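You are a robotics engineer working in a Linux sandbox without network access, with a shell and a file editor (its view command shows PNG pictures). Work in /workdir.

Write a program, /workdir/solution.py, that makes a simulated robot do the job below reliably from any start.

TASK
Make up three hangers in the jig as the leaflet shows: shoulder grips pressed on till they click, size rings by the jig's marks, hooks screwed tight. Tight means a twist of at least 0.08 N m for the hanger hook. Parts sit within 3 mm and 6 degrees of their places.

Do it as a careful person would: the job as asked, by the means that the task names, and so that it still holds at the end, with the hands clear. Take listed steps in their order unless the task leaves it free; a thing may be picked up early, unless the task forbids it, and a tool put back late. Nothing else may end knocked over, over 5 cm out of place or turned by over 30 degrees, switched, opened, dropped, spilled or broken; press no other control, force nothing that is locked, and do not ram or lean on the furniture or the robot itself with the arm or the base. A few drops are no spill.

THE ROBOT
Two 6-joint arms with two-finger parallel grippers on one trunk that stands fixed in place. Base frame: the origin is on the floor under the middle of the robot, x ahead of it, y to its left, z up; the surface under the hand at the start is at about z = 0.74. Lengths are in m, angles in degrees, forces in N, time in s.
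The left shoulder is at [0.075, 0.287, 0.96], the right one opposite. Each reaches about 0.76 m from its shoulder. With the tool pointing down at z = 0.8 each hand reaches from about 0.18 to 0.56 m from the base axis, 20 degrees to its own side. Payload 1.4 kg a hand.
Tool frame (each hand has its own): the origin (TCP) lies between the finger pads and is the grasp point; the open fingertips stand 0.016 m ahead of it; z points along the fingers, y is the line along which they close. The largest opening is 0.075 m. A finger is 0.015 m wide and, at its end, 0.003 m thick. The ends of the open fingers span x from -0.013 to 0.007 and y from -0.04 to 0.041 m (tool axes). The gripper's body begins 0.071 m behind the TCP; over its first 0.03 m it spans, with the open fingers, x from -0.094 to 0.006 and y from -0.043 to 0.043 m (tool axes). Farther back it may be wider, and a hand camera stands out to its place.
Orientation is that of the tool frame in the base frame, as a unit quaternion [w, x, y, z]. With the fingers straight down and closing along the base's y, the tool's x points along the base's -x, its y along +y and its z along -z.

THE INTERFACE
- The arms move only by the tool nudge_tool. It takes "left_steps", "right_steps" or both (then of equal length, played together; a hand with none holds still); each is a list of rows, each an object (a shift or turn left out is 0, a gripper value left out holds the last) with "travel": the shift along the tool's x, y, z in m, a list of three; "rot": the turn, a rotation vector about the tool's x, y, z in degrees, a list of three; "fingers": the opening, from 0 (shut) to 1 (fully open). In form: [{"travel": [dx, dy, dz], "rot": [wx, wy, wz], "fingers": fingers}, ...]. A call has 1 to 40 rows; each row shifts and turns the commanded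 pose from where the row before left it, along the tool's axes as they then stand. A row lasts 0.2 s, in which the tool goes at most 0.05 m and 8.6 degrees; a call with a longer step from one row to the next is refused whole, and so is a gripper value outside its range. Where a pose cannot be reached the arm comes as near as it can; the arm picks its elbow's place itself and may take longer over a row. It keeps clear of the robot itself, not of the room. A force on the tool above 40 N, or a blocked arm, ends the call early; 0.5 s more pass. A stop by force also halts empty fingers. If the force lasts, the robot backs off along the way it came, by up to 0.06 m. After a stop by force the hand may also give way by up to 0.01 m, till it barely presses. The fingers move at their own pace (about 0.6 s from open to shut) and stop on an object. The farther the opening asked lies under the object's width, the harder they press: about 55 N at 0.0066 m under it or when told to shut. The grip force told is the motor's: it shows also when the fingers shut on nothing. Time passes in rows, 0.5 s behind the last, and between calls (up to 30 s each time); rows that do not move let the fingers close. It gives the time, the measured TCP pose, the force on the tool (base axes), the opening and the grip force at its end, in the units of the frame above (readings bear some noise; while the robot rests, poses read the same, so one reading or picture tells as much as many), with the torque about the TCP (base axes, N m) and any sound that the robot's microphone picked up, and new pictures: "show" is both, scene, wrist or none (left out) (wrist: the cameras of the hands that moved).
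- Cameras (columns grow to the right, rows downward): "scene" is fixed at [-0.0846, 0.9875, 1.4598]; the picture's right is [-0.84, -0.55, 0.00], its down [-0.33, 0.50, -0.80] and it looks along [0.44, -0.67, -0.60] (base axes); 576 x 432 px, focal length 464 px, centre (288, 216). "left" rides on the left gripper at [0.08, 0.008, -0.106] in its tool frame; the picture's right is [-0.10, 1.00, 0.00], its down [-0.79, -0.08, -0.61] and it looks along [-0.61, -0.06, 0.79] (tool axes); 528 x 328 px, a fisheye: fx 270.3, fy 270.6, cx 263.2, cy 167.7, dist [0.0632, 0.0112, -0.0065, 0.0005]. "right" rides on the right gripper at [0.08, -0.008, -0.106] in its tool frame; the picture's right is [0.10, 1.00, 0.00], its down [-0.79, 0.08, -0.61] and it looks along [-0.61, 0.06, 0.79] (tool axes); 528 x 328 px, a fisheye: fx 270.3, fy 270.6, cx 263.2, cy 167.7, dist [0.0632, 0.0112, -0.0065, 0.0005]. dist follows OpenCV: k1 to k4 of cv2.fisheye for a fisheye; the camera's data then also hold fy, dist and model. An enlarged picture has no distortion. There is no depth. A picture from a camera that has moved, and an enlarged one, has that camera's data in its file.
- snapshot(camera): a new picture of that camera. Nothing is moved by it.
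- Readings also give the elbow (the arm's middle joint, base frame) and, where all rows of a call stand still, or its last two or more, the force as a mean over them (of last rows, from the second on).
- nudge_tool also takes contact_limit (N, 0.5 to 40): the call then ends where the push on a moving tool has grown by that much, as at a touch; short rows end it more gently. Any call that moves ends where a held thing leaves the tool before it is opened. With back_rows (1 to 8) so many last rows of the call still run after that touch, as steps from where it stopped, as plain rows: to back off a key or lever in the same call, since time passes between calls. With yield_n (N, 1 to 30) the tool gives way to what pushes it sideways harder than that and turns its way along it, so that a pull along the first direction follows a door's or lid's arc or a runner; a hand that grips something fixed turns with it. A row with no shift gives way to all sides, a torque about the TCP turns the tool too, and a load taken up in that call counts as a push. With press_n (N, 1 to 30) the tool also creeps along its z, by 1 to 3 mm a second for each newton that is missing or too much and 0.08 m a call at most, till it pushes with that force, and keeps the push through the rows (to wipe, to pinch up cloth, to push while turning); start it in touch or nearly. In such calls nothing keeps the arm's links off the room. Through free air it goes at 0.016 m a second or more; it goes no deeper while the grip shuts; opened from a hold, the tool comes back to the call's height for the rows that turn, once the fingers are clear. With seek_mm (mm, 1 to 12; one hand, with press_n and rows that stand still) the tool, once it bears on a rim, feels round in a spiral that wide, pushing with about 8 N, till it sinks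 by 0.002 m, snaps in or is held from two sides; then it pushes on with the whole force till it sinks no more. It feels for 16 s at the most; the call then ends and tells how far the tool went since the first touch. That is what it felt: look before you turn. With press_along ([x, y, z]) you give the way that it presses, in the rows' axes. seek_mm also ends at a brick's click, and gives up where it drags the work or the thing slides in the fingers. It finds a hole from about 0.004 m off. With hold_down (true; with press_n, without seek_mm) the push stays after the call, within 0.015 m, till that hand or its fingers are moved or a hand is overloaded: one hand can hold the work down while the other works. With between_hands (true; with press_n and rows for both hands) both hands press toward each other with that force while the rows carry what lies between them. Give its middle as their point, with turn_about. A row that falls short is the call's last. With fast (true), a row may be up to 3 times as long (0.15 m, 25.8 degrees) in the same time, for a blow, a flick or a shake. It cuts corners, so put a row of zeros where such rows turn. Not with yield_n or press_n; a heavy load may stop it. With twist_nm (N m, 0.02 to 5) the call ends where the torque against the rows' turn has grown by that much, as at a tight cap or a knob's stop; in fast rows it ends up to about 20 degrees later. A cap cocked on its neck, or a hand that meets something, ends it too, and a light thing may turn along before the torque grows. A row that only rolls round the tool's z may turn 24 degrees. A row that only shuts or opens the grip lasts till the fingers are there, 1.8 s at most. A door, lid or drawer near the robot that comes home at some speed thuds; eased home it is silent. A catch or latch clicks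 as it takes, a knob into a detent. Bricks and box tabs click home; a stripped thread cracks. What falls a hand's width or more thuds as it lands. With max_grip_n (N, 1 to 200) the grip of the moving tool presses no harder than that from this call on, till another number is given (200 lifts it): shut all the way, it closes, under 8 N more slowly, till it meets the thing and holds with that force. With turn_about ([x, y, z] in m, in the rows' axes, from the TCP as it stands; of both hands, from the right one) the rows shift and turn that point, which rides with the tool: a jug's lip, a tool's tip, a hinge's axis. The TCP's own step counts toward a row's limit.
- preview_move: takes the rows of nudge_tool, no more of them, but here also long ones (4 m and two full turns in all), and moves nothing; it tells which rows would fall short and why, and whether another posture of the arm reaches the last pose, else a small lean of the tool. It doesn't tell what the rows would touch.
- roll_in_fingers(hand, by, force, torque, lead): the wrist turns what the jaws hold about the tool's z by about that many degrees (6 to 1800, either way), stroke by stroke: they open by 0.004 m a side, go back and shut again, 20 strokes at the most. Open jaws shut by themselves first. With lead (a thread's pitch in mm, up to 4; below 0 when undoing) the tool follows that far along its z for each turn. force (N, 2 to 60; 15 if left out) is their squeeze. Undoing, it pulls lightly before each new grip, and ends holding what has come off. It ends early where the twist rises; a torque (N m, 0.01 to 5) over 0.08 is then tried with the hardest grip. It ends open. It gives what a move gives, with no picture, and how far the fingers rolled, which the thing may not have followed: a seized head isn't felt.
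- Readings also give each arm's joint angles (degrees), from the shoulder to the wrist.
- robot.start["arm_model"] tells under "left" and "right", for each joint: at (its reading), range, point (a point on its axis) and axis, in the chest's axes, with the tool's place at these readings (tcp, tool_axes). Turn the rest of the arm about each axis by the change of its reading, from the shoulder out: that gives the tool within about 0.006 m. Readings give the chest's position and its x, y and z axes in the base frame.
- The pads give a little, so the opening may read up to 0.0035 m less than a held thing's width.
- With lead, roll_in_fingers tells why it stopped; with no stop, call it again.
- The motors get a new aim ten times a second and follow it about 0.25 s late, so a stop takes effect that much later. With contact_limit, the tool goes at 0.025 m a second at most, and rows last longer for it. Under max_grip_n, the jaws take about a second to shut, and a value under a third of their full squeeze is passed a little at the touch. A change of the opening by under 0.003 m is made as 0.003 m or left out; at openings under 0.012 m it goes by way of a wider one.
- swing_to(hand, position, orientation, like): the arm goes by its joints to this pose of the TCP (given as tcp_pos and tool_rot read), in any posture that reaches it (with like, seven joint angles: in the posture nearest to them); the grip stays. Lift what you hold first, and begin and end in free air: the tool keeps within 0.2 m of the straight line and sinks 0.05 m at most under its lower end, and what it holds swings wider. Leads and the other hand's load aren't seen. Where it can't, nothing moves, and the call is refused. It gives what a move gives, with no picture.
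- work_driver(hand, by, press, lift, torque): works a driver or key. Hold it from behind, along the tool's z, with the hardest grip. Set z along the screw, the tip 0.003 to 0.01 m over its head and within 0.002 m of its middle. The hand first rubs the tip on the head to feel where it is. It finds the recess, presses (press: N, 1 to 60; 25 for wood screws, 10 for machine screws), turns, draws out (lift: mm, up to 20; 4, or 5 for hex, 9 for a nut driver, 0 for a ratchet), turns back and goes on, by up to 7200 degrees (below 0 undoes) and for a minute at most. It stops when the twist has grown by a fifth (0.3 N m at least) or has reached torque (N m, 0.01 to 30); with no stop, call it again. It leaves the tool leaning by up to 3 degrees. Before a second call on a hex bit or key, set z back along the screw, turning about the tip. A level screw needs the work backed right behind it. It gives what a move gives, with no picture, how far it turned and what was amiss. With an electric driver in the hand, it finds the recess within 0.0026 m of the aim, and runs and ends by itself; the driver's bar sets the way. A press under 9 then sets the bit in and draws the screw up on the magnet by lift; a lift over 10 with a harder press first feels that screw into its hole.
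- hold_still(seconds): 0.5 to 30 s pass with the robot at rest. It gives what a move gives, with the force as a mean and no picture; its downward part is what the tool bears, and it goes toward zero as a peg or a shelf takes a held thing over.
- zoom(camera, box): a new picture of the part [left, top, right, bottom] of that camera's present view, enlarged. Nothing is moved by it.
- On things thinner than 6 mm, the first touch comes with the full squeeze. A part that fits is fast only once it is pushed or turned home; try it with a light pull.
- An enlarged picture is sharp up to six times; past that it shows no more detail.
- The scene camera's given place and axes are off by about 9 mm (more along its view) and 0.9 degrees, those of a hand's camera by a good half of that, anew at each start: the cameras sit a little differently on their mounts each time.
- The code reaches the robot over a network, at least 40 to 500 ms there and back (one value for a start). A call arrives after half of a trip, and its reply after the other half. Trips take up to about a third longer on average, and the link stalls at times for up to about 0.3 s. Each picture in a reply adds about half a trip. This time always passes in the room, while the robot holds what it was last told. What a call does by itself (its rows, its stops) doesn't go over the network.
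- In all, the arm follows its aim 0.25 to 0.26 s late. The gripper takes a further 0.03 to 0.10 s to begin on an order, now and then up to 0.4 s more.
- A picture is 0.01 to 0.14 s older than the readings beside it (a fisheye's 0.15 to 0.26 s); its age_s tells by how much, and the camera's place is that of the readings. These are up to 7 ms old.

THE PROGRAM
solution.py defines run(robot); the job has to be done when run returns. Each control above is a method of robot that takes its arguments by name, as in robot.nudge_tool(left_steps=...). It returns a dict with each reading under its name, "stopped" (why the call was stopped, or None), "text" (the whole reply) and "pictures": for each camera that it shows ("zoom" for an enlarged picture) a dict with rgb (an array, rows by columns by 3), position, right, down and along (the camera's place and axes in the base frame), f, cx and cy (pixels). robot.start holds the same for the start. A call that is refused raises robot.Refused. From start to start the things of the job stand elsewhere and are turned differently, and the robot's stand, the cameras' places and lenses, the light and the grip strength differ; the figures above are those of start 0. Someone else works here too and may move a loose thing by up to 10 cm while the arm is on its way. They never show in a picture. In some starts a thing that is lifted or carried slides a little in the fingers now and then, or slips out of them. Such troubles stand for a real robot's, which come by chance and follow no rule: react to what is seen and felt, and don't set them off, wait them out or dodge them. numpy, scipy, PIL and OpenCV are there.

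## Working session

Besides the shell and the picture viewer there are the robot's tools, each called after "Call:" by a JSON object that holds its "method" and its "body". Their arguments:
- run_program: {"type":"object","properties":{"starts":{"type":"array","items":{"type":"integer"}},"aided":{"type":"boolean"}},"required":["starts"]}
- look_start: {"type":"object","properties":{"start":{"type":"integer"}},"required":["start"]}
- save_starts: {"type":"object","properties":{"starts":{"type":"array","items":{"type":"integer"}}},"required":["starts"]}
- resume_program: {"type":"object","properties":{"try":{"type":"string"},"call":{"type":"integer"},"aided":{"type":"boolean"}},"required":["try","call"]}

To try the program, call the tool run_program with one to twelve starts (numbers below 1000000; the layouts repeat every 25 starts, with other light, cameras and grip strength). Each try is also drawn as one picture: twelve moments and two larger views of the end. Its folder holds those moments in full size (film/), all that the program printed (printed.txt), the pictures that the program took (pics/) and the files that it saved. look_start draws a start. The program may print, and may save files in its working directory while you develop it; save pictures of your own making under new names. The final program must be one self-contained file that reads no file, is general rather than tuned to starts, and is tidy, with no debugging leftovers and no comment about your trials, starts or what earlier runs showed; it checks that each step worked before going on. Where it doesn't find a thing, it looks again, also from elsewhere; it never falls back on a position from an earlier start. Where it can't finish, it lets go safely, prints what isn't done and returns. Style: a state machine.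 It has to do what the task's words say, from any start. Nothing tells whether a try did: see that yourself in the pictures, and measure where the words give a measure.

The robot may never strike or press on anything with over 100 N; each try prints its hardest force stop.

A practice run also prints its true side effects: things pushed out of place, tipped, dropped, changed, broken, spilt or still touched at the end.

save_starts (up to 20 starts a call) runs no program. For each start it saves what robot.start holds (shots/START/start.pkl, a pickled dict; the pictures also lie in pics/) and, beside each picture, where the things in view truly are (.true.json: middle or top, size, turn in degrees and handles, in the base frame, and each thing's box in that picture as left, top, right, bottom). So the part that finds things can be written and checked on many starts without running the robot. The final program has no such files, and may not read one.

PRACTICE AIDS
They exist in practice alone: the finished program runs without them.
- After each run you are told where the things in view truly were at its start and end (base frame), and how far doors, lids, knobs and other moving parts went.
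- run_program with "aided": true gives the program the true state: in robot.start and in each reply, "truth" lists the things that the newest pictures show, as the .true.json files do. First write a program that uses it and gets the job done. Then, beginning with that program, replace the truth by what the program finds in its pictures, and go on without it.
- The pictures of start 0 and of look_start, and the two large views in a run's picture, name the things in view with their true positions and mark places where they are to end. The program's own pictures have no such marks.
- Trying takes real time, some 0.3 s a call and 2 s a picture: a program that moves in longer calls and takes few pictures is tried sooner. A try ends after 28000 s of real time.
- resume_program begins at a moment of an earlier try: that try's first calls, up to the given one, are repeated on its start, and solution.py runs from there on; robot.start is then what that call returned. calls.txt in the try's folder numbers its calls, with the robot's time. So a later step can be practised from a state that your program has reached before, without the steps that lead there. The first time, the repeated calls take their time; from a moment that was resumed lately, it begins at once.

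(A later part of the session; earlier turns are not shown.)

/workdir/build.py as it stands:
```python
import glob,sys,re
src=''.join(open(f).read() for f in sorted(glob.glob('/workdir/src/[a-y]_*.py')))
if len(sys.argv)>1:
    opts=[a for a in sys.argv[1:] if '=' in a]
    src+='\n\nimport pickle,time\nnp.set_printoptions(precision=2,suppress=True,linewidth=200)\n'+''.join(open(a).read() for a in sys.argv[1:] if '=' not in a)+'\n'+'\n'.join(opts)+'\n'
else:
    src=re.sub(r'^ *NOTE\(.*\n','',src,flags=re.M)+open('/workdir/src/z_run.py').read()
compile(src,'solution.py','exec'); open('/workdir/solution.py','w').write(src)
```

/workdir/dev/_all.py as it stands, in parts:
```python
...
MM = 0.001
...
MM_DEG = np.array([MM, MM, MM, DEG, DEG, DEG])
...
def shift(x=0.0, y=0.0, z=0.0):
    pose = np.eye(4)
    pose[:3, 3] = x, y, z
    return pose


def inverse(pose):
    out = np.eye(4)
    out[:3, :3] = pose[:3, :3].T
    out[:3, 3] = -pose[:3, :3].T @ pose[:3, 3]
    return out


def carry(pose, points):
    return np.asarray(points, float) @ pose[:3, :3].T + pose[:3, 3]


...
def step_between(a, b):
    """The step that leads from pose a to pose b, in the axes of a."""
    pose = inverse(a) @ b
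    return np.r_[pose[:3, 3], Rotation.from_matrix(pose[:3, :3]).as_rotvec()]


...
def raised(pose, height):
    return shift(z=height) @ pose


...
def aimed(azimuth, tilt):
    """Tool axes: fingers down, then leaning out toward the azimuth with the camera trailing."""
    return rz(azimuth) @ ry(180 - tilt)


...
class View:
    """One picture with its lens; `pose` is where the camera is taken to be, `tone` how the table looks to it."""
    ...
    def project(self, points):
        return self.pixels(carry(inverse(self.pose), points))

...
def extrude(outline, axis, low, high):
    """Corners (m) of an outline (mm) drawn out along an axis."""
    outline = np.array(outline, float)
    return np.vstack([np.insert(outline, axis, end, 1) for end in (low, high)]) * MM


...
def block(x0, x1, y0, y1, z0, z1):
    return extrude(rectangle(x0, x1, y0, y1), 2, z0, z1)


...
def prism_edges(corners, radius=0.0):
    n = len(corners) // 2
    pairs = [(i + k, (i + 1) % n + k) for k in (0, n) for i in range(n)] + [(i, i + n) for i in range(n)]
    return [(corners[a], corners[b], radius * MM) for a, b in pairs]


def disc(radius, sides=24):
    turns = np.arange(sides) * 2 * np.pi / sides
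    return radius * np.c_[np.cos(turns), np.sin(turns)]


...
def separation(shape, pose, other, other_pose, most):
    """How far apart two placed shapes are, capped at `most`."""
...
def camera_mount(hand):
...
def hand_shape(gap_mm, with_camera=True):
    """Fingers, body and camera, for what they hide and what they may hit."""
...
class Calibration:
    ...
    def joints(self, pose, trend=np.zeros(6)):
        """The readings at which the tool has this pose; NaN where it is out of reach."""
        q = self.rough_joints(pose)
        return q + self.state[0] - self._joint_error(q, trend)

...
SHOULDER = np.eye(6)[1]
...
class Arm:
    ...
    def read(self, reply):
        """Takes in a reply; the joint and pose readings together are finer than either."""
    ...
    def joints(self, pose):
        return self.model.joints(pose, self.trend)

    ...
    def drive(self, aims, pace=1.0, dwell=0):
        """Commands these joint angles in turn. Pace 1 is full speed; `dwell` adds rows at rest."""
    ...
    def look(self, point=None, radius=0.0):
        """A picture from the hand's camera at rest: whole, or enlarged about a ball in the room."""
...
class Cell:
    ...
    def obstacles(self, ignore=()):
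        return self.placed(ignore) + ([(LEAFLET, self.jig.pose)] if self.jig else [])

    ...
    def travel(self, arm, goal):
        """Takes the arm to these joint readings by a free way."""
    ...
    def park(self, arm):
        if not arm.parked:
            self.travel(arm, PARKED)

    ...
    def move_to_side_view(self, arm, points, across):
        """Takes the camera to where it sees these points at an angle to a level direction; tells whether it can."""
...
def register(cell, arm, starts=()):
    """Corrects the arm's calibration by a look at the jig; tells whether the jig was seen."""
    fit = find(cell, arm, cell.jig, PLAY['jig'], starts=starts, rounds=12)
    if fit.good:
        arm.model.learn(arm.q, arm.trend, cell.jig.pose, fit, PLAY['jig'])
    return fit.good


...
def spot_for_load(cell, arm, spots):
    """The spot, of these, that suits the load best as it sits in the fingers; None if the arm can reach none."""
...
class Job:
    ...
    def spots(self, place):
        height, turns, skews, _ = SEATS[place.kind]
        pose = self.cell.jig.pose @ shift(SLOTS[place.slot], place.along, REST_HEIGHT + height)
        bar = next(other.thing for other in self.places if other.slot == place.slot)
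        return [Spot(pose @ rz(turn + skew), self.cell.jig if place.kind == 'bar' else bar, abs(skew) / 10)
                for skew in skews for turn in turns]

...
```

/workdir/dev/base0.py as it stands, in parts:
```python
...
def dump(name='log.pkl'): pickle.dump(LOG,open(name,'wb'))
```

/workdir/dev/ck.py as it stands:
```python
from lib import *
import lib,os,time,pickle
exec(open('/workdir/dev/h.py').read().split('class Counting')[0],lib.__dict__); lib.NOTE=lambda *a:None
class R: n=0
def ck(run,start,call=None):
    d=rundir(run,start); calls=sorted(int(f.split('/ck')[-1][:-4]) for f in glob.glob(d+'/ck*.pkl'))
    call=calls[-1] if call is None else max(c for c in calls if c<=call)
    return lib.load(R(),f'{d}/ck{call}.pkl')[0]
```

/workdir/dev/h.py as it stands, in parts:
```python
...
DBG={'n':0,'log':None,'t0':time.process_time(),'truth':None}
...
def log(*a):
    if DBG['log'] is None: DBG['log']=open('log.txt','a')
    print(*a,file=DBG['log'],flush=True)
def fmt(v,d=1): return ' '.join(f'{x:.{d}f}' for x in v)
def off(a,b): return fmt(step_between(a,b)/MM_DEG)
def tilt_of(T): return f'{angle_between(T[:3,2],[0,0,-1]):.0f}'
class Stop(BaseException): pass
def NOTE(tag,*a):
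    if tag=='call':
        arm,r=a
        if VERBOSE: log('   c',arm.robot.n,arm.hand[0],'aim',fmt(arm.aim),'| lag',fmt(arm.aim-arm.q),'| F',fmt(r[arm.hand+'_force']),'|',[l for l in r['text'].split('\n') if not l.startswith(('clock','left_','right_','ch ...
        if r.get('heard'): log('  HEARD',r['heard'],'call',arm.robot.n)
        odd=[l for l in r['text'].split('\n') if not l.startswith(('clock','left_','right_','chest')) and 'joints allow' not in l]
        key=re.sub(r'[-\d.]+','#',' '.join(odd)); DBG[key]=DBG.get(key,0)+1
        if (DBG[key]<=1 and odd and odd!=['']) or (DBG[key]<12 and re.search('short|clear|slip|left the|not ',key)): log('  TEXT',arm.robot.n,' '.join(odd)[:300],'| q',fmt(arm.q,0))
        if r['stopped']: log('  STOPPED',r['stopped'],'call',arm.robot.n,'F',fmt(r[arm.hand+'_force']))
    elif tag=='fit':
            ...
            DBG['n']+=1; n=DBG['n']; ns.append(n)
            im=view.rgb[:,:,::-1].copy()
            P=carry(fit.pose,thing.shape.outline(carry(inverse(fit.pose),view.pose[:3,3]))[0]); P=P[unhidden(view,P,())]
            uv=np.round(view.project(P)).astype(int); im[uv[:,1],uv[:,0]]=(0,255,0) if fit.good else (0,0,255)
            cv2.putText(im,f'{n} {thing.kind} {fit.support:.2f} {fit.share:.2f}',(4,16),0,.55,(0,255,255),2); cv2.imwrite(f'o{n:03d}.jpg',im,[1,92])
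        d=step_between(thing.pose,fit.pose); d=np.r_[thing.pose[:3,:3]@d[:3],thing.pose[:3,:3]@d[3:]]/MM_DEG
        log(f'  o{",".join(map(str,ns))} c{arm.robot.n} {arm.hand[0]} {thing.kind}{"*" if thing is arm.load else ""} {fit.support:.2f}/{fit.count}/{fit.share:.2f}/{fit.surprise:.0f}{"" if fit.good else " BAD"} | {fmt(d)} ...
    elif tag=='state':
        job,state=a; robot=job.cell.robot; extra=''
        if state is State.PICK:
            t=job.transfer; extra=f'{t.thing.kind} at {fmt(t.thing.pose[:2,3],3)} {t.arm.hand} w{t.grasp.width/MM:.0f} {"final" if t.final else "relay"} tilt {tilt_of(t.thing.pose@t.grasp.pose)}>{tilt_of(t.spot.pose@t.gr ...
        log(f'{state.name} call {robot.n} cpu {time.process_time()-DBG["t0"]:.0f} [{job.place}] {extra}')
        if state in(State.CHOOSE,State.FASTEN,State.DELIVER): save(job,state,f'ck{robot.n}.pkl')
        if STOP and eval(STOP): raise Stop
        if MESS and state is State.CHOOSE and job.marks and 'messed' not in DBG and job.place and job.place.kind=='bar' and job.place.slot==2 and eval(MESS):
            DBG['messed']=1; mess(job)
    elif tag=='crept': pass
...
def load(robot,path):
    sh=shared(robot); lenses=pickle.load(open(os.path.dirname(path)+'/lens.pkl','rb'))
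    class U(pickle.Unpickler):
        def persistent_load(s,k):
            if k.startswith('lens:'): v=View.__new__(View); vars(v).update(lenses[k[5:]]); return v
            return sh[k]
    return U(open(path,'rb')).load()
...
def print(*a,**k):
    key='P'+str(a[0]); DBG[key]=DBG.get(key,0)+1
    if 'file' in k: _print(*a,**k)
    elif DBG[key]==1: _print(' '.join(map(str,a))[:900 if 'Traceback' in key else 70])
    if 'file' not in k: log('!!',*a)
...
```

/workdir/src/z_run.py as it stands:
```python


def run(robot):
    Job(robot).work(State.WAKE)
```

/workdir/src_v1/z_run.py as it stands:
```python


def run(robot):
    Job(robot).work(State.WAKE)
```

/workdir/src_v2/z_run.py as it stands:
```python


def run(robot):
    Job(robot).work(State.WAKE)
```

Call:
{"method": "resume_program", "body": {"try": "030_start34", "call": 543}}

```text
start 34: the program ran to its end; ended at 834 s after 38 calls; force stops 0; side effects: hanger grip2 is still touched; picture: runs/031_start34/film.png
truly, at the start (base frame, m): hanger bar middle [0.557, 0.44, 0.746], turned 178.0 degrees; red size ring middle [0.392, -0.223, 0.747], turned -18.0 degrees; hanger bar middle [0.595, 0.58, 0.746], turned 178.0 degrees; green size ring middle [0.459, -0.339, 0.747], turned -161.0 degrees; hanger bar middle [0.573, -0.11, 0.746], turned 0.0 degrees; yellow size ring middle [0.559, -0.188, 0.747], turned -166.0 degrees; hanger hook middle [0.636, -0.241, 0.794], turned -88.0 degrees; shoulder grip middle [0.442, 0.282, 0.748], turned 28.0 degrees; shoulder grip middle [0.395, 0.197, 0.748], turned -147.0 degrees; hanger hook middle [0.566, -0.244, 0.794], turned -88.0 degrees; shoulder grip middle [0.469, 0.204, 0.748], turned 70.0 degrees; shoulder grip middle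 [0.442, 0.114, 0.748], turned 35.0 degrees; hanger hook middle [0.496, -0.246, 0.794], turned -88.0 degrees; shoulder grip middle [0.397, 0.062, 0.748], turned 11.0 degrees; shoulder grip middle [0.432, 0.0, 0.748], turned 172.0 degrees; hook holder middle [0.566, -0.244, 0.751], turned -88.0 degrees
truly, at the end (base frame, m): hanger bar middle [0.665, 0.17, 0.819], turned 90.0 degrees; red size ring middle [0.392, -0.223, 0.747], turned -18.0 degrees; hanger bar middle [0.595, 0.169, 0.819], turned 90.0 degrees; green size ring middle [0.459, -0.339, 0.747], turned -161.0 degrees; hanger bar middle [0.525, 0.169, 0.82], turned 90.0 degrees; yellow size ring middle [0.559, -0.188, 0.747], turned -166.0 degrees; hanger hook middle [0.636, -0.241, 0.794], turned -88.0 degrees; shoulder grip middle [0.442, 0.282, 0.748], turned 28.0 degrees; shoulder grip middle [0.395, 0.197, 0.748], turned -147.0 degrees; hanger hook middle [0.566, -0.244, 0.794], turned -88.0 degrees; shoulder grip middle [0.666, 0.014, 0.802], turned 86.0 degrees; shoulder grip middle [0.665, 0.326, 0.789], turned 90.0 degrees; hanger hook middle [0.496, -0.246, 0.794], turned -88.0 degrees; shoulder grip middle [0.397, 0.062, 0.748], turned 11.0 degrees; shoulder grip middle [0.432, 0.0, 0.748], turned 172.0 degrees; hook holder middle [0.566, -0.244, 0.751], turned -88.0 degrees
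DELIVER: the grip is not to be seen at its spot
calls 581 cpu 24 done 4 MB 129
```

```bash
cd /workdir && cut -c1-330 runs/031_start34/log.txt | sed 's/; the commanded pose is now the measured one//' | tail -75
```

```text
DELIVER call 543 cpu 0 [the right grip of the far hanger] 
   c 544 l aim 30.8 65.9 44.8 23.2 110.3 19.2 | lag 17.9 45.8 -95.2 52.5 24.0 24.3 | F -7.2 4.0 -0.7 | ["left joints allow a turn about the tool's z of: [140.0, -100.0]"]
  o1 c546 l jig 0.87/334/0.74/9 | 1.4 -1.9 0.4 -0.0 -0.1 0.0
  o2 c547 l grip* 0.84/157/0.98/0 | -0.1 0.0 -0.0 0.1 0.2 0.2
   c 548 l aim 30.9 67.1 48.0 18.3 110.3 18.8 | lag 0.5 2.0 3.1 -4.9 0.8 0.4 | F 0.4 -0.2 1.6 | ["left joints allow a turn about the tool's z of: [140.0, -100.0]"]
  o3 c550 l jig 0.94/298/0.64/1 | -0.3 -0.3 -0.3 -0.0 -0.0 -0.0
  o4 c551 l grip* 0.83/157/0.98/0 | 0.1 0.0 -0.1 -0.1 -1.0 0.2
   c 552 r aim -0.4 45.8 58.1 56.1 46.0 -66.2 | lag 34.7 71.1 -36.6 -4.2 -43.1 -65.7 | F -6.8 1.4 -1.5 | ["right joints allow a turn about the tool's z of: [190.0, -50.0]"]
  o5 c554 r jig 0.84/685/0.53/1 | 0.9 -0.7 -0.1 -0.1 -0.0 -0.0
  o6 c555 l bar 0.87/97/0.90/2 | -0.6 -0.1 0.4 0.1 0.8 -0.1
  o7 c556 r bar 0.94/80/0.48/1 | 0.6 0.1 -0.2 0.0 -0.6 0.0
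  o8,9 c556 l grip* 0.84/316/0.97/1 | -0.6 -0.1 0.2 -0.3 -0.0 -1.6
  miss 2.79 -4.71 -0.00 -0.21 0.76 1.08 q 30 65 48 19 110 18
   c 557 l aim 30.5 66.3 46.0 19.9 109.3 19.8 | lag 0.0 0.9 -2.5 1.1 -0.4 1.4 | F 3.7 -2.1 0.8 | ["left joints allow a turn about the tool's z of: [140.0, -100.0]"]
   want 0.00 0.87 -2.47 1.06 -0.43 1.45 | got -0.06 1.23 -3.01 1.68 -0.52 1.51 | stick 0.7 0.6 0.3 0.6 0.2 0.1 0.5 0.1 -0.0 0.0 0.3 0.2
   c 558 l aim 30.4 66.6 45.4 20.3 109.2 19.8 | lag 0.0 0.0 0.0 -0.2 0.0 -0.1 | F 1.4 -1.0 0.0 | ["left joints allow a turn about the tool's z of: [140.0, -100.0]"]
   want 0.00 0.00 0.00 -0.22 0.00 -0.07 | got -0.03 0.02 0.66 -0.85 -0.00 -0.20 | stick 0.7 0.6 0.2 0.6 0.2 0.1 0.5 -0.0 -0.0 -0.1 0.3 0.2
  lined 2 -0.39 0.01 -0.00 1.18 0.77 0.44
  o10 c559 l bar 0.89/110/0.92/7 | -0.2 -0.2 1.3 0.0 0.8 0.0
  o11 c560 r bar 0.93/87/0.57/0 | 0.0 0.3 -0.0 -0.0 -0.4 0.1
  o12,13 c560 l grip* 0.83/324/0.96/0 | -0.3 0.0 -0.0 0.2 0.3 0.2
  miss 0.49 -0.05 -0.00 0.96 0.65 0.41 q 30 67 46 20 109 20
   c 561 l aim 30.4 69.1 46.1 19.7 109.2 19.7 | lag 0.0 2.5 0.0 0.0 0.0 0.0 | F -1.4 0.5 2.3 | ["left joints allow a turn about the tool's z of: [140.0, -100.0]"]
   c 562 l aim 30.4 67.2 46.1 19.6 109.1 19.8 | lag 0.0 0.0 0.0 0.0 0.0 0.0 | F 4.2 -2.3 1.2 | ["left joints allow a turn about the tool's z of: [140.0, -100.0]"]
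  o14 c563 l bar 0.90/87/0.99/4 | -0.1 0.4 1.0 0.1 0.6 0.1
  o15 c564 r bar 0.94/72/0.52/1 | -0.1 0.6 -0.1 -0.0 -0.5 0.2
  o16,17 c564 l grip* 0.84/308/0.95/0 | 0.0 -0.1 -0.0 0.0 -0.0 -0.0
  depth -0.9 -0.9 8.5 -1.0 -0.4 -0.5
   c 565 l aim 30.4 69.4 46.0 19.7 109.1 19.8 | lag 0.0 2.2 0.0 0.0 0.0 0.0 | F -4.9 3.4 2.4 | ["left joints allow a turn about the tool's z of: [140.0, -100.0]"]
   c 566 l aim 30.5 67.2 46.3 19.3 109.1 19.8 | lag 0.0 0.0 0.0 0.0 0.0 0.0 | F 1.0 -0.1 1.1 | ["left joints allow a turn about the tool's z of: [140.0, -100.0]"]
  o18 c567 l bar 0.89/90/0.99/4 | -0.1 0.2 1.0 0.1 0.6 0.1
  o19 c568 r bar 0.93/72/0.56/2 | -0.1 0.7 -0.1 -0.0 -0.5 0.2
  o20,21 c568 l grip* 0.84/308/0.95/0 | 0.0 0.0 0.1 0.0 -0.1 -0.0
  depth -0.6 -1.0 8.5 -1.0 -0.6 -0.5
   c 569 l aim 30.5 64.7 46.0 19.6 109.2 19.8 | lag 0.0 -2.5 0.0 0.0 0.0 0.0 | F 5.4 -3.2 -1.1 | ["left joints allow a turn about the tool's z of: [140.0, -100.0]"]
   c 570 l aim 30.5 66.9 45.3 20.2 109.2 19.7 | lag 0.0 0.0 0.0 0.0 0.0 0.0 | F -5.4 3.8 -0.6 | ["left joints allow a turn about the tool's z of: [140.0, -100.0]"]
  o22 c571 l bar 0.85/131/0.95/2 | -0.3 0.1 0.6 0.0 1.0 0.2
  o23 c572 r bar 0.95/98/0.51/0 | -0.3 0.3 -0.0 0.0 0.5 0.1
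  o24,25 c572 l grip* 0.79/323/0.96/0 | 0.7 -0.1 0.4 -0.4 -0.8 -0.4
  miss -1.14 1.65 -0.00 1.26 1.64 0.96 q 30 67 45 20 109 20
   c 573 l aim 30.5 67.5 43.0 22.3 109.6 20.3 | lag 0.0 0.7 -1.6 2.0 0.4 0.5 | F 1.9 -1.9 0.0 | ["left joints allow a turn about the tool's z of: [140.0, -90.0]"]
   want 0.00 0.72 -1.62 2.01 0.39 0.53 | got -0.10 1.54 -3.40 2.49 0.70 0.50 | stick 0.7 0.6 0.2 0.5 0.2 0.1 0.5 -0.0 -0.0 -0.1 0.3 0.2
   c 574 l aim 30.4 68.3 41.2 23.9 109.6 20.5 | lag 0.0 0.0 0.0 1.0 -0.3 0.2 | F -6.0 3.4 -1.1 | ["left joints allow a turn about the tool's z of: [140.0, -90.0]"]
   want 0.00 0.00 0.00 1.03 -0.32 0.19 | got 0.02 -0.27 -0.20 1.19 -0.21 0.40 | stick 0.7 0.6 0.1 0.5 0.2 0.1 0.5 -0.1 -0.0 -0.2 0.3 0.2
  lined 2 0.11 -0.22 -0.00 0.83 0.48 -0.02
  o26 c575 l bar 0.89/131/0.95/13 | 0.6 -0.7 1.9 -0.1 0.9 0.4
  o27 c576 r bar 0.94/103/0.52/0 | -0.3 0.3 -0.1 0.0 0.4 0.1
  o28,29 c576 l grip* 0.65/324/0.92/3 | 1.0 0.0 2.3 0.3 2.1 0.3
  miss 0.68 -1.15 -0.00 0.44 -1.86 -0.15 q 30 68 41 24 110 21
   c 577 l aim 30.4 68.0 41.0 23.7 109.5 20.5 | lag 0.0 0.0 0.0 -0.4 -0.2 -0.2 | F -5.6 3.5 -0.7 | ["left joints allow a turn about the tool's z of: [140.0, -90.0]"]
   want 0.00 0.00 0.00 -0.36 -0.24 -0.24 | got -0.10 0.00 -0.50 -0.10 -0.50 -0.30 | stick 0.7 0.6 0.1 0.5 0.3 0.1 0.5 -0.1 -0.0 -0.3 0.3 0.1
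   c 578 l aim 30.3 68.0 41.9 23.0 109.3 20.4 | lag 0.0 0.0 1.4 -1.0 0.2 0.0 | F 3.6 -1.4 -0.1 | ["left joints allow a turn about the tool's z of: [140.0, -90.0]"]
   want 0.00 0.00 1.40 -0.95 0.15 0.00 | got -0.01 0.33 0.47 -0.60 0.01 -0.00 | stick 0.7 0.6 0.1 0.6 0.2 0.1 0.5 -0.1 -0.0 -0.3 0.3 0.1
   c 579 l aim 30.3 68.4 42.4 22.6 109.3 20.4 | lag 0.0 0.0 1.4 -0.7 0.1 0.0 | F -4.6 2.2 0.1 | ["left joints allow a turn about the tool's z of: [140.0, -90.0]"]
   want 0.00 0.00 1.41 -0.69 0.13 0.00 | got 0.06 -0.04 1.62 -1.01 0.20 0.00 | stick 0.7 0.6 0.1 0.7 0.2 0.1 0.5 -0.1 0.2 -0.3 0.4 0.1
  lined 3 -0.42 0.25 -0.00 0.84 -1.28 0.22
  o30 c580 l bar 0.74/128/0.91/20 | 0.0 -0.2 2.6 -0.1 1.2 0.2
  o31 c581 r bar 0.90/85/0.40/1 | -0.3 0.4 -0.0 0.0 -0.4 0.1
  o32,33 c581 l grip* 0.57/324/0.95/1 BAD | -2.0 -0.0 -0.4 -0.5 -0.3 -0.2
!! DELIVER: the grip is not to be seen at its spot
RECOVER call 581 cpu 24 [the right grip of the far hanger] 
!! calls 581 cpu 24 done 4 MB 129
```

```bash
cd /workdir/dev && cat > t100.py <<'E'
from ck import *
job=ck(30,34,543); cell=job.cell; arm=cell.arms[0]
spot=lib.spot_for_load(cell,arm,job.spots(job.place))
print('spot cost',spot.cost, 'hold',lib.step_between(np.eye(4),inverse(arm.hold))/MM_DEG)
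for h in (12,8.5,4.5,3,1):
    tool=raised(spot.pose,h*MM)@inverse(arm.hold)
    hs=lib.hand_shape(31)
    out=[]
    for shape,pose in cell.obstacles([arm.load]):
        d=lib.separation(hs,tool,shape,pose,0.03)
        if d<0.03: out.append((pose[:2,3].round(3).tolist(),round(d/MM,1)))
    print(h,lib.tilt_of(tool),out)
tool=raised(spot.pose,8.5*MM)@inverse(arm.hold)
for s in hs.solids:
    c=carry(inverse(cell.jig.pose)@tool,s.corners); k=c[:,2].argsort()[:2]; print((c[k]/MM).round(0).tolist(), (s.corners[k]/MM).round(0).tolist())
E
python3 t100.py; ls ../runs/031_start34/film
```

```text
spot cost 0.4 hold [-14.3   -0.12  24.92   0.56 133.64  -0.1 ]
12 46 [([0.587, 0.174], np.float64(17.1)), ([0.587, 0.174], np.float64(29.9)), ([0.657, 0.174], np.float64(6.8)), ([0.517, 0.174], np.float64(5.7))]
8.5 46 [([0.587, 0.174], np.float64(14.6)), ([0.587, 0.174], np.float64(27.9)), ([0.657, 0.174], np.float64(4.7)), ([0.517, 0.174], np.float64(4.0))]
4.5 46 [([0.587, 0.174], np.float64(13.8)), ([0.587, 0.174], np.float64(26.0)), ([0.657, 0.174], np.float64(1.9)), ([0.517, 0.174], np.float64(1.4))]
3 46 [([0.587, 0.174], np.float64(13.6)), ([0.587, 0.174], np.float64(24.9)), ([0.657, 0.174], np.float64(0.8)), ([0.517, 0.174], np.float64(0.4))]
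1 46 [([0.587, 0.174], np.float64(12.8)), ([0.587, 0.174], np.float64(23.9)), ([0.657, 0.174], np.float64(-0.8)), ([0.517, 0.174], np.float64(-0.4))]
[[61.0, -173.0, 59.0], [61.0, -170.0, 59.0]] [[7.0, -18.0, 16.0], [7.0, -16.0, 16.0]]
[[40.0, -176.0, 77.0], [41.0, -169.0, 77.0]] [[7.0, -22.0, -12.0], [7.0, -16.0, -12.0]]
[[64.0, -139.0, 59.0], [64.0, -137.0, 59.0]] [[7.0, 16.0, 16.0], [7.0, 18.0, 16.0]]
[[43.0, -138.0, 78.0], [44.0, -131.0, 78.0]] [[7.0, 16.0, -12.0], [7.0, 22.0, -12.0]]
[[-0.0, -196.0, 112.0], [7.0, -104.0, 112.0]] [[9.0, -46.0, -64.0], [9.0, 46.0, -64.0]]
[[-6.0, -149.0, 149.0], [-1.0, -173.0, 156.0]] [[-11.0, 0.0, -96.0], [-21.0, -23.0, -96.0]]
[[-81.0, -168.0, 63.0], [-78.0, -120.0, 63.0]] [[102.0, -24.0, -90.0], [102.0, 24.0, -90.0]]
00_0s.png
01_33s.png
02_66s.png
03_101s.png
04_149s.png
05_212s.png
06_265s.png
07_366s.png
08_512s.png
09_672s.png
10_747s.png
11_834s.png
```

View /workdir/runs/031_start34/film.png

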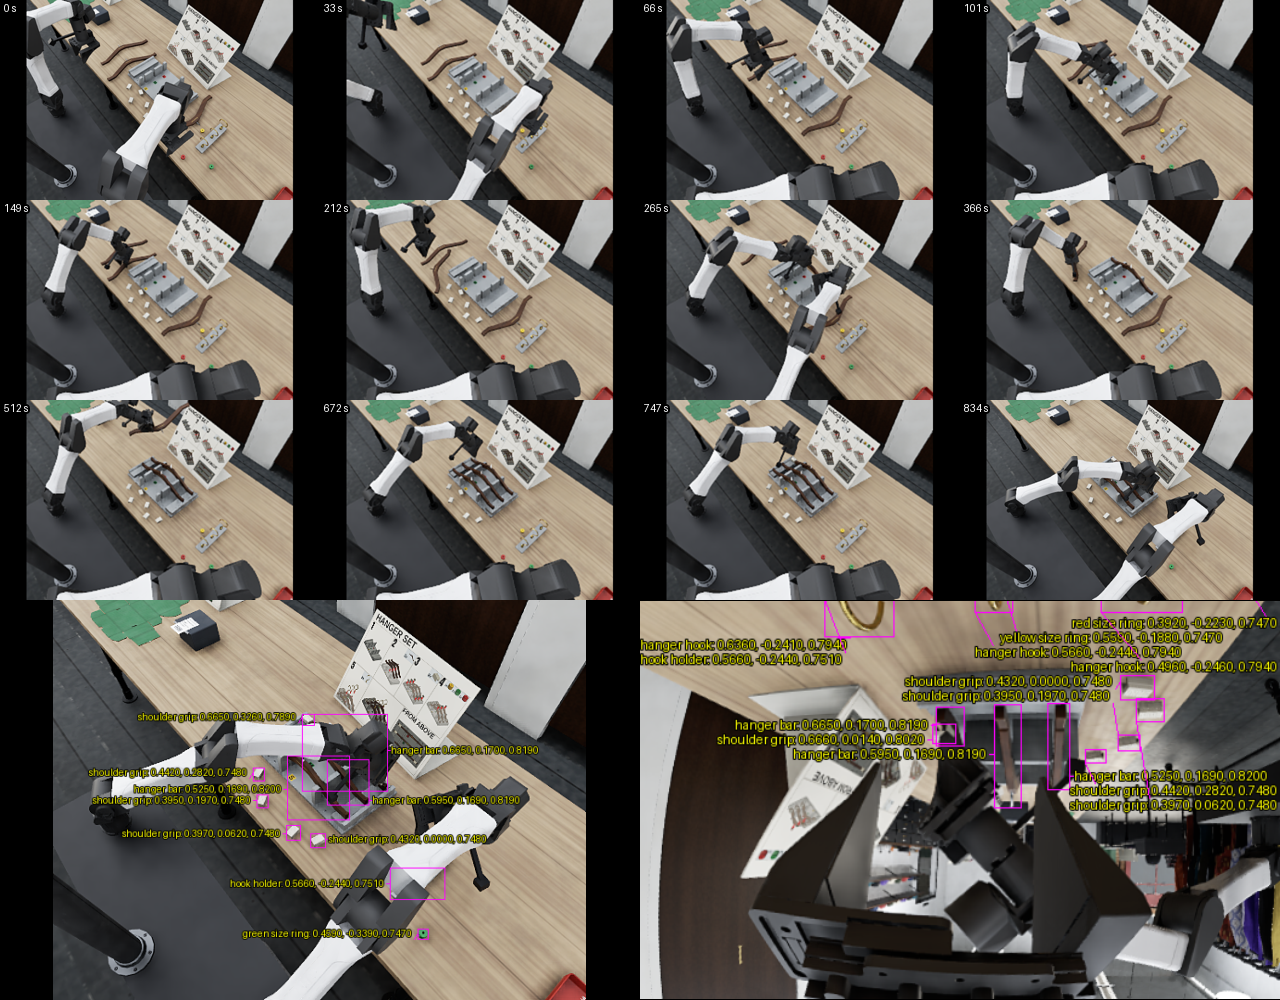

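```bash
cd /workdir && python3 - <<'E'
s=open('dev/h.py').read()
s=s.replace("def NOTE(tag,*a):\n","def PEEK(tag,a): pass\ndef NOTE(tag,*a):\n    PEEK(tag,a)\n",1)
s=s.replace("job,state=a; robot=job.cell.robot;","job,state=a; DBG['job']=job; robot=job.cell.robot;")
open('dev/h.py','w').write(s)
E
cat > dev/x31.py <<'E'
def PEEK(tag,a):
    if tag=='depth':
        DBG['k']=DBG.get('k',0)+1
        if DBG['k']==1:
            cell=DBG['job'].cell; l,r=cell.arms
            for name,p,rad in (('cam',carry(l.tool,[0.1,0,-0.095]),0.06),('tip',l.load.middle,0.022)):
                v=r.look(p,rad); cv2.imwrite(f'p_{name}.png',v.rgb[:,:,::-1])
                im=v.rgb[:,:,::-1].copy()
                for P in (carry(l.tool,hand_shape(31).points),):
                    uv=np.round(v.project(P)).astype(int); ok=(uv>=0).all(1)&(uv<528).all(1); im[uv[ok,1],uv[ok,0]]=(0,255,0)
                cv2.imwrite(f'p_{name}2.png',im)
            v=l.look(l.load.middle,0.025); cv2.imwrite('p_own.png',v.rgb[:,:,::-1])
            q=l.q
            for extra in (2,2.5,3,3.5):
                l.drive([q+SHOULDER*extra],0.1,dwell=3); log('PUSH',extra,fmt(l.q-q,2),off(a[1],l.load.pose))
            for name,p,rad in (('camB',carry(l.tool,[0.1,0,-0.095]),0.06),('tipB',l.load.middle,0.022)):
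                v=r.look(p,rad); cv2.imwrite(f'p_{name}.png',v.rgb[:,:,::-1])
            raise Stop
E
python3 build.py dev/h.py dev/x31.py "RESUME='/workdir/runs/030_start34/ck543.pkl'" VERBOSE=True LAST=600
```

```text
(no output)
```

Call:
{"method": "resume_program", "body": {"try": "030_start34", "call": 543}}

```text
start 34: the program ran to its end; ended at 815 s after 31 calls; force stops 0; side effects: hanger grip2 is still touched; picture: runs/032_start34/film.png
truly, at the start (base frame, m): hanger bar middle [0.557, 0.44, 0.746], turned 178.0 degrees; red size ring middle [0.392, -0.223, 0.747], turned -18.0 degrees; hanger bar middle [0.595, 0.58, 0.746], turned 178.0 degrees; green size ring middle [0.459, -0.339, 0.747], turned -161.0 degrees; hanger bar middle [0.573, -0.11, 0.746], turned 0.0 degrees; yellow size ring middle [0.559, -0.188, 0.747], turned -166.0 degrees; hanger hook middle [0.636, -0.241, 0.794], turned -88.0 degrees; shoulder grip middle [0.442, 0.282, 0.748], turned 28.0 degrees; shoulder grip middle [0.395, 0.197, 0.748], turned -147.0 degrees; hanger hook middle [0.566, -0.244, 0.794], turned -88.0 degrees; shoulder grip middle [0.469, 0.204, 0.748], turned 70.0 degrees; shoulder grip middle [0.442, 0.114, 0.748], turned 35.0 degrees; hanger hook middle [0.496, -0.246, 0.794], turned -88.0 degrees; shoulder grip middle [0.397, 0.062, 0.748], turned 11.0 degrees; shoulder grip middle [0.432, 0.0, 0.748], turned 172.0 degrees; hook holder middle [0.566, -0.244, 0.751], turned -88.0 degrees
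truly, at the end (base frame, m): hanger bar middle [0.665, 0.17, 0.819], turned 90.0 degrees; red size ring middle [0.392, -0.223, 0.747], turned -18.0 degrees; hanger bar middle [0.595, 0.169, 0.819], turned 90.0 degrees; green size ring middle [0.459, -0.339, 0.747], turned -161.0 degrees; hanger bar middle [0.525, 0.169, 0.82], turned 90.0 degrees; yellow size ring middle [0.559, -0.188, 0.747], turned -166.0 degrees; hanger hook middle [0.636, -0.241, 0.794], turned -88.0 degrees; shoulder grip middle [0.442, 0.282, 0.748], turned 28.0 degrees; shoulder grip middle [0.395, 0.197, 0.748], turned -147.0 degrees; hanger hook middle [0.566, -0.244, 0.794], turned -88.0 degrees; shoulder grip middle [0.666, 0.014, 0.797], turned 86.0 degrees; shoulder grip middle [0.665, 0.326, 0.789], turned 90.0 degrees; hanger hook middle [0.496, -0.246, 0.794], turned -88.0 degrees; shoulder grip middle [0.397, 0.062, 0.748], turned 11.0 degrees; shoulder grip middle [0.432, 0.0, 0.748], turned 172.0 degrees; hook holder middle [0.566, -0.244, 0.751], turned -88.0 degrees
calls 574 cpu 7 done 4 MB 129
```

```bash
cd /workdir && grep 'PUSH\|depth\|miss' runs/032_start34/log.txt; python3 - <<'E'
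import cv2,numpy as np
d='runs/032_start34/p_'
ims=[cv2.resize(cv2.imread(d+n+'.png'),(528,528))[::-1,::-1] for n in ('cam','cam2','camB','tip','tipB','own')]
cv2.imwrite('m.png',np.vstack([np.hstack(ims[:3]),np.hstack(ims[3:])]))
E
```

```text
  miss 3.94 -5.48 -0.00 -0.58 0.07 0.73 q 31 65 48 20 110 19
  miss 0.43 0.12 -0.00 1.60 0.75 0.68 q 30 66 46 20 109 20
PUSH 2 0.04 0.20 0.07 -0.23 -0.09 0.00 -0.8 -1.4 6.5 -1.5 -0.8 -0.8
PUSH 2.5 -0.02 0.33 -0.13 -0.14 -0.10 0.00 -0.7 -1.2 6.1 -1.5 -0.7 -0.7
PUSH 3 0.00 0.35 -0.04 -0.22 -0.00 0.00 -0.7 -1.0 5.6 -1.4 -0.8 -0.7
PUSH 3.5 0.02 0.52 -0.31 -0.12 0.02 -0.00 -0.4 -1.1 5.2 -1.4 -0.7 -0.7
```

View /workdir/m.png

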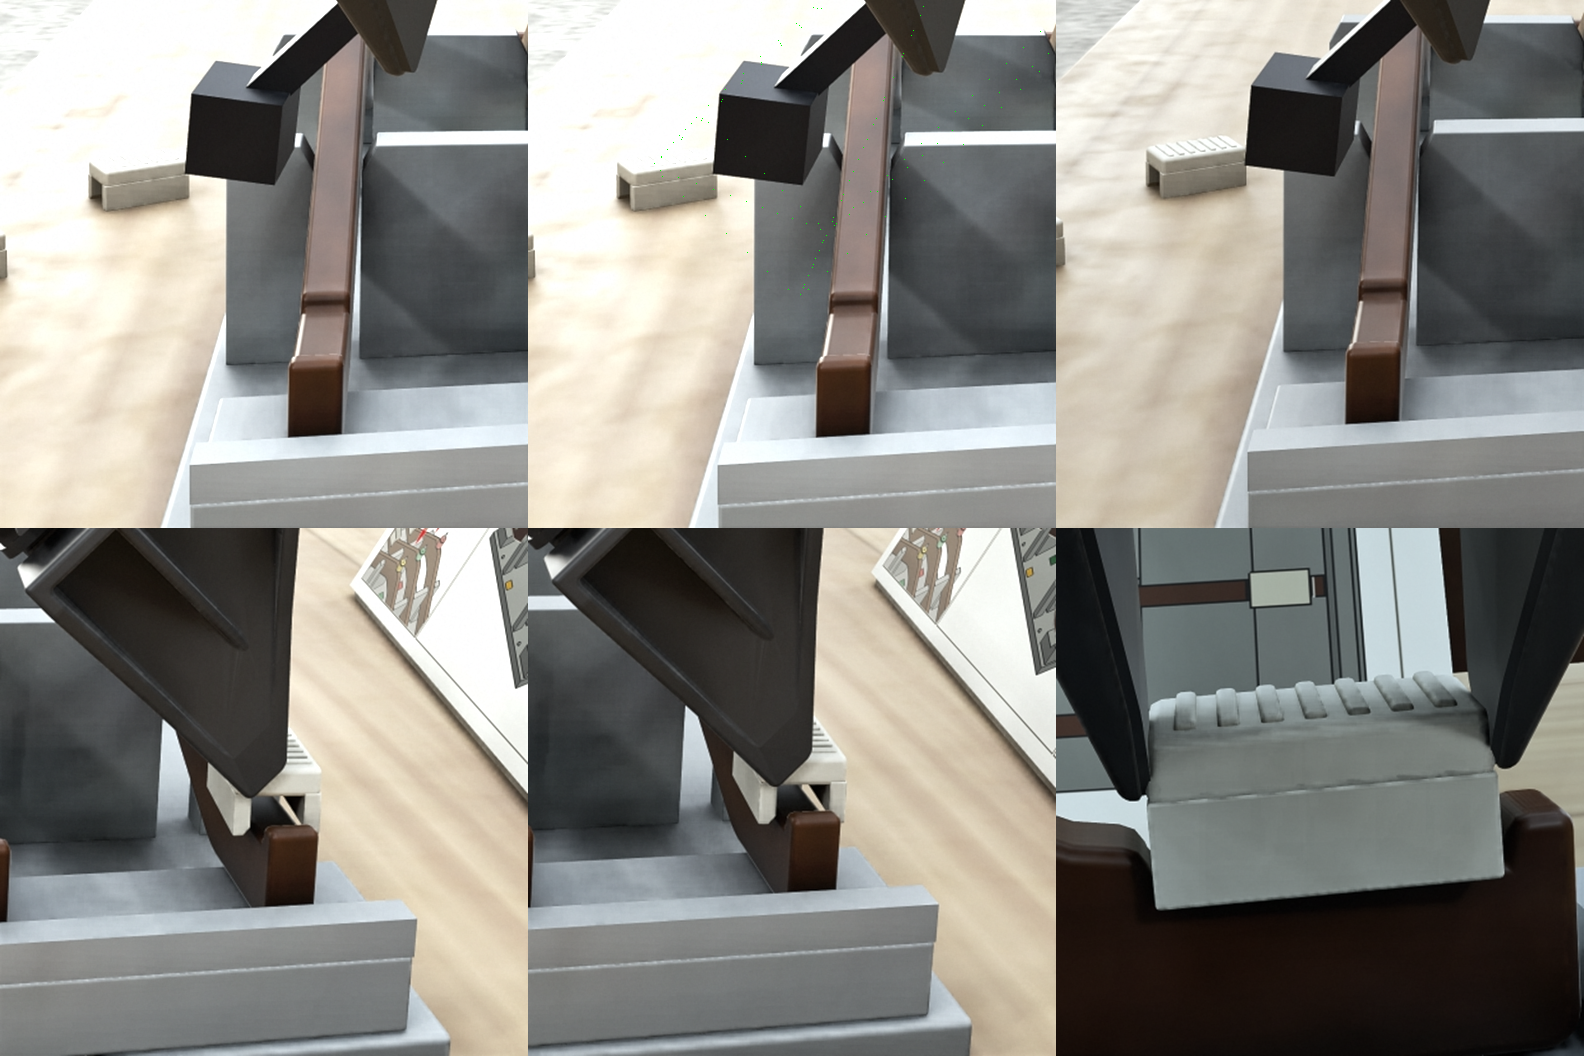

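```bash
cd /workdir; cat > dev/x32.py <<'E'
def PEEK(tag,a):
    if tag=='miss' and 'k' not in DBG:
        DBG['k']=1
        cell=DBG['job'].cell; l,r=cell.arms; out=[]
        def shot():
            register(cell,r)
            for p,rad in (([0.08,0,-0.106],0.05),([0.0,0,-0.09],0.13)):
                v=r.look(carry(l.tool,p),rad); out.append((vars(v),l.tool,l.camera,l.gap))
        shot()
        for lift,across in ((0.12,[1,0,0]),(0.12,[0.6,-0.8,0]),(0.2,[0.6,0.8,0]),(0.2,[0,1,0])):
            try:
                cell.park(r)
                pose=shift(0.5,0.05,0.82+lift)@aimed(-20 if lift<0.15 else -50,35)
                cell.travel(l,l.joints(pose@inverse(np.eye(4))))
                register(cell,l)
                if cell.move_to_side_view(r,carry(l.tool,[[0.11,0,-0.12]]),np.array(across,float)): shot()
            except Trouble as e: log(e)
        pickle.dump(out,open('hand.pkl','wb'))
        raise Stop
E
python3 build.py dev/h.py dev/x32.py "RESUME='/workdir/runs/030_start34/ck543.pkl'" LAST=640; sed -n 1,75p src/b_vision.py
```

```text
# ---------------------------------------------------------------- pictures

# Tests on the logarithms of red, green and blue, each taken against that of the bare table.
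COLOURS = {'pale': lambda r, g, b: (b - r > 0.11) & (abs(r - g) < 0.35) & (g > -0.9),
           'brown': lambda r, g, b: (r - g > 0.08) & (r - g < 0.65) & (g < -0.35) & (b - g > -0.45),
           'brass': lambda r, g, b: (b - g < -0.25) & (r - g > -0.3) & (r - g < 0.45),
           'yellow': lambda r, g, b: (b - g < -0.35) & (abs(r - g) < 0.3) & (g > -0.9),
           'green': lambda r, g, b: r - g < -0.45,
           'red': lambda r, g, b: r - g > 0.65}


class View:
    """One picture with its lens; `pose` is where the camera is taken to be, `tone` how the table looks to it."""

    def __init__(self, picture, tone=np.zeros(3)):
        self.rgb, self.tone = picture['rgb'], tone
        self.smooth = cv2.GaussianBlur(self.rgb.astype(np.float32), (0, 0), 0.8)
        u, _, v = np.linalg.svd(np.array([picture[k] for k in ('right', 'down', 'along')], float).T)
        self.pose = shift(*picture['position'])
        self.pose[:3, :3] = u @ v
        self.focal = np.array([picture['f'], picture.get('fy', picture['f'])])
        self.centre = np.array([picture['cx'], picture['cy']]) - 0.5
        self.dist = np.array(picture['dist']) if picture.get('model') == 'fisheye' else None

    def _stretch(self, theta):
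        t2, k = theta * theta, self.dist
        return 1 + t2 * (k[0] + t2 * (k[1] + t2 * (k[2] + t2 * k[3])))

    def pixels(self, points):
        """Pixels of points given in the camera's frame."""
        if self.dist is None:
            return points[..., :2] / np.maximum(points[..., 2:], 1e-4) * self.focal + self.centre
        radius = np.hypot(points[..., 0], points[..., 1]) + 1e-12
        theta = np.minimum(np.arctan2(radius, points[..., 2]), 1.6)
        return points[..., :2] * (theta * self._stretch(theta) / radius)[..., None] * self.focal + self.centre

    def project(self, points):
        return self.pixels(carry(inverse(self.pose), points))

    def rays(self, pixels):
        flat = (np.asarray(pixels, float) - self.centre) / self.focal
        if self.dist is None:
            local = np.concatenate([flat, np.ones_like(flat[..., :1])], -1)
        else:
            radius = np.linalg.norm(flat, axis=-1, keepdims=True) + 1e-12
            theta = radius
            for _ in range(6):
                theta = radius / self._stretch(theta)
            local = np.concatenate([flat * np.sin(theta) / radius, np.cos(theta)], -1)
        return unit(local) @ self.pose[:3, :3].T

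    def on_level(self, pixels, z):
        rays = self.rays(pixels)
        return self.pose[:3, 3] + rays * (z - self.pose[2, 3]) / np.minimum(rays[..., 2:], -1e-3)

    def inside(self, pixels, margin=2):
        size = np.array(self.rgb.shape[1::-1])
        return ((pixels >= margin) & (pixels <= size - 1 - margin)).all(-1)

    def sample(self, pixels, image=None):
        """Interpolated values at pixels of shape (n, m, 2)."""
        pixels = pixels.astype(np.float32)
        return cv2.remap(self.smooth if image is None else image, pixels[..., 0], pixels[..., 1],
                         cv2.INTER_LINEAR, borderMode=cv2.BORDER_REPLICATE)

    def shows(self, colour, pixels):
        """Which pixels, of shape (n, m, 2), have this colour."""
        return COLOURS[colour](*np.moveaxis(np.log(self.sample(pixels) + 6) - self.tone, 2, 0))


# ---------------------------------------------------------------- shapes

class Solid:
    """A convex body, as far as it hides things."""
```

Call:
{"method": "resume_program", "body": {"try": "030_start34", "call": 543}}

```text
start 34: the program ran to its end; ended at 861 s after 56 calls; force stops 0; side effects: hanger grip2 is still touched; picture: runs/033_start34/film.png
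truly, at the start (base frame, m): hanger bar middle [0.557, 0.44, 0.746], turned 178.0 degrees; red size ring middle [0.392, -0.223, 0.747], turned -18.0 degrees; hanger bar middle [0.595, 0.58, 0.746], turned 178.0 degrees; green size ring middle [0.459, -0.339, 0.747], turned -161.0 degrees; hanger bar middle [0.573, -0.11, 0.746], turned 0.0 degrees; yellow size ring middle [0.559, -0.188, 0.747], turned -166.0 degrees; hanger hook middle [0.636, -0.241, 0.794], turned -88.0 degrees; shoulder grip middle [0.442, 0.282, 0.748], turned 28.0 degrees; shoulder grip middle [0.395, 0.197, 0.748], turned -147.0 degrees; hanger hook middle [0.566, -0.244, 0.794], turned -88.0 degrees; shoulder grip middle [0.469, 0.204, 0.748], turned 70.0 degrees; shoulder grip middle [0.442, 0.114, 0.748], turned 35.0 degrees; hanger hook middle [0.496, -0.246, 0.794], turned -88.0 degrees; shoulder grip middle [0.397, 0.062, 0.748], turned 11.0 degrees; shoulder grip middle [0.432, 0.0, 0.748], turned 172.0 degrees; hook holder middle [0.566, -0.244, 0.751], turned -88.0 degrees
truly, at the end (base frame, m): hanger bar middle [0.665, 0.169, 0.819], turned 90.0 degrees; red size ring middle [0.392, -0.223, 0.747], turned -18.0 degrees; hanger bar middle [0.595, 0.169, 0.819], turned 90.0 degrees; green size ring middle [0.459, -0.339, 0.747], turned -161.0 degrees; hanger bar middle [0.525, 0.169, 0.82], turned 90.0 degrees; yellow size ring middle [0.559, -0.188, 0.747], turned -166.0 degrees; hanger hook middle [0.636, -0.241, 0.794], turned -88.0 degrees; shoulder grip middle [0.442, 0.282, 0.748], turned 28.0 degrees; shoulder grip middle [0.395, 0.197, 0.748], turned -147.0 degrees; hanger hook middle [0.566, -0.244, 0.794], turned -88.0 degrees; shoulder grip middle [0.513, 0.036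, 0.999], turned 39.0 degrees; shoulder grip middle [0.665, 0.325, 0.789], turned 90.0 degrees; hanger hook middle [0.496, -0.246, 0.794], turned -88.0 degrees; shoulder grip middle [0.397, 0.062, 0.748], turned 11.0 degrees; shoulder grip middle [0.432, 0.0, 0.748], turned 172.0 degrees; hook holder middle [0.566, -0.244, 0.751], turned -88.0 degrees
calls 599 cpu 12 done 4 MB 188
```

```bash
cd /workdir/dev && cat > t101.py <<'E'
from ck import *
import sys
out=pickle.load(open('/workdir/runs/033_start34/hand.pkl','rb'))
def draw(im,v,pose,corners,col):
    for a,b,_ in lib.prism_edges(corners):
        uv=v.project(carry(pose,np.linspace(a,b,8)))
        cv2.polylines(im,[np.round(uv*8).astype(np.int32)],False,col,1,cv2.LINE_AA,3)
ims=[]
for d,tool,cam,gap in out:
    v=lib.View.__new__(lib.View); vars(v).update(d); im=v.rgb[:,:,::-1].copy()
    m=lib.camera_mount('left')
    draw(im,v,tool@m,lib.block(-12,12,-12,12,-26,-2),(0,255,0))
    draw(im,v,tool,lib.block(0,102,-24,24,-134,-90),(0,0,255))
    draw(im,v,tool,lib.block(-94,9,-46,46,-96,-64),(255,0,0))
    draw(im,v,tool,lib.extrude(lib.disc(33,8)-[44,0],2,-200,-96),(255,255,0))
    ims.append(cv2.resize(im,(440,440))[::-1,::-1])
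print(len(ims),lib.step_between(lib.camera_mount('left'),out[0][2])/MM_DEG)
while len(ims)%4: ims.append(ims[0]*0)
cv2.imwrite('/workdir/m.png',np.vstack([np.hstack(ims[k:k+4]) for k in range(0,len(ims),4)]))
E
python3 t101.py
```

```text
10 [ 1.4   1.66 -9.51  0.39 -0.11  0.24]
```

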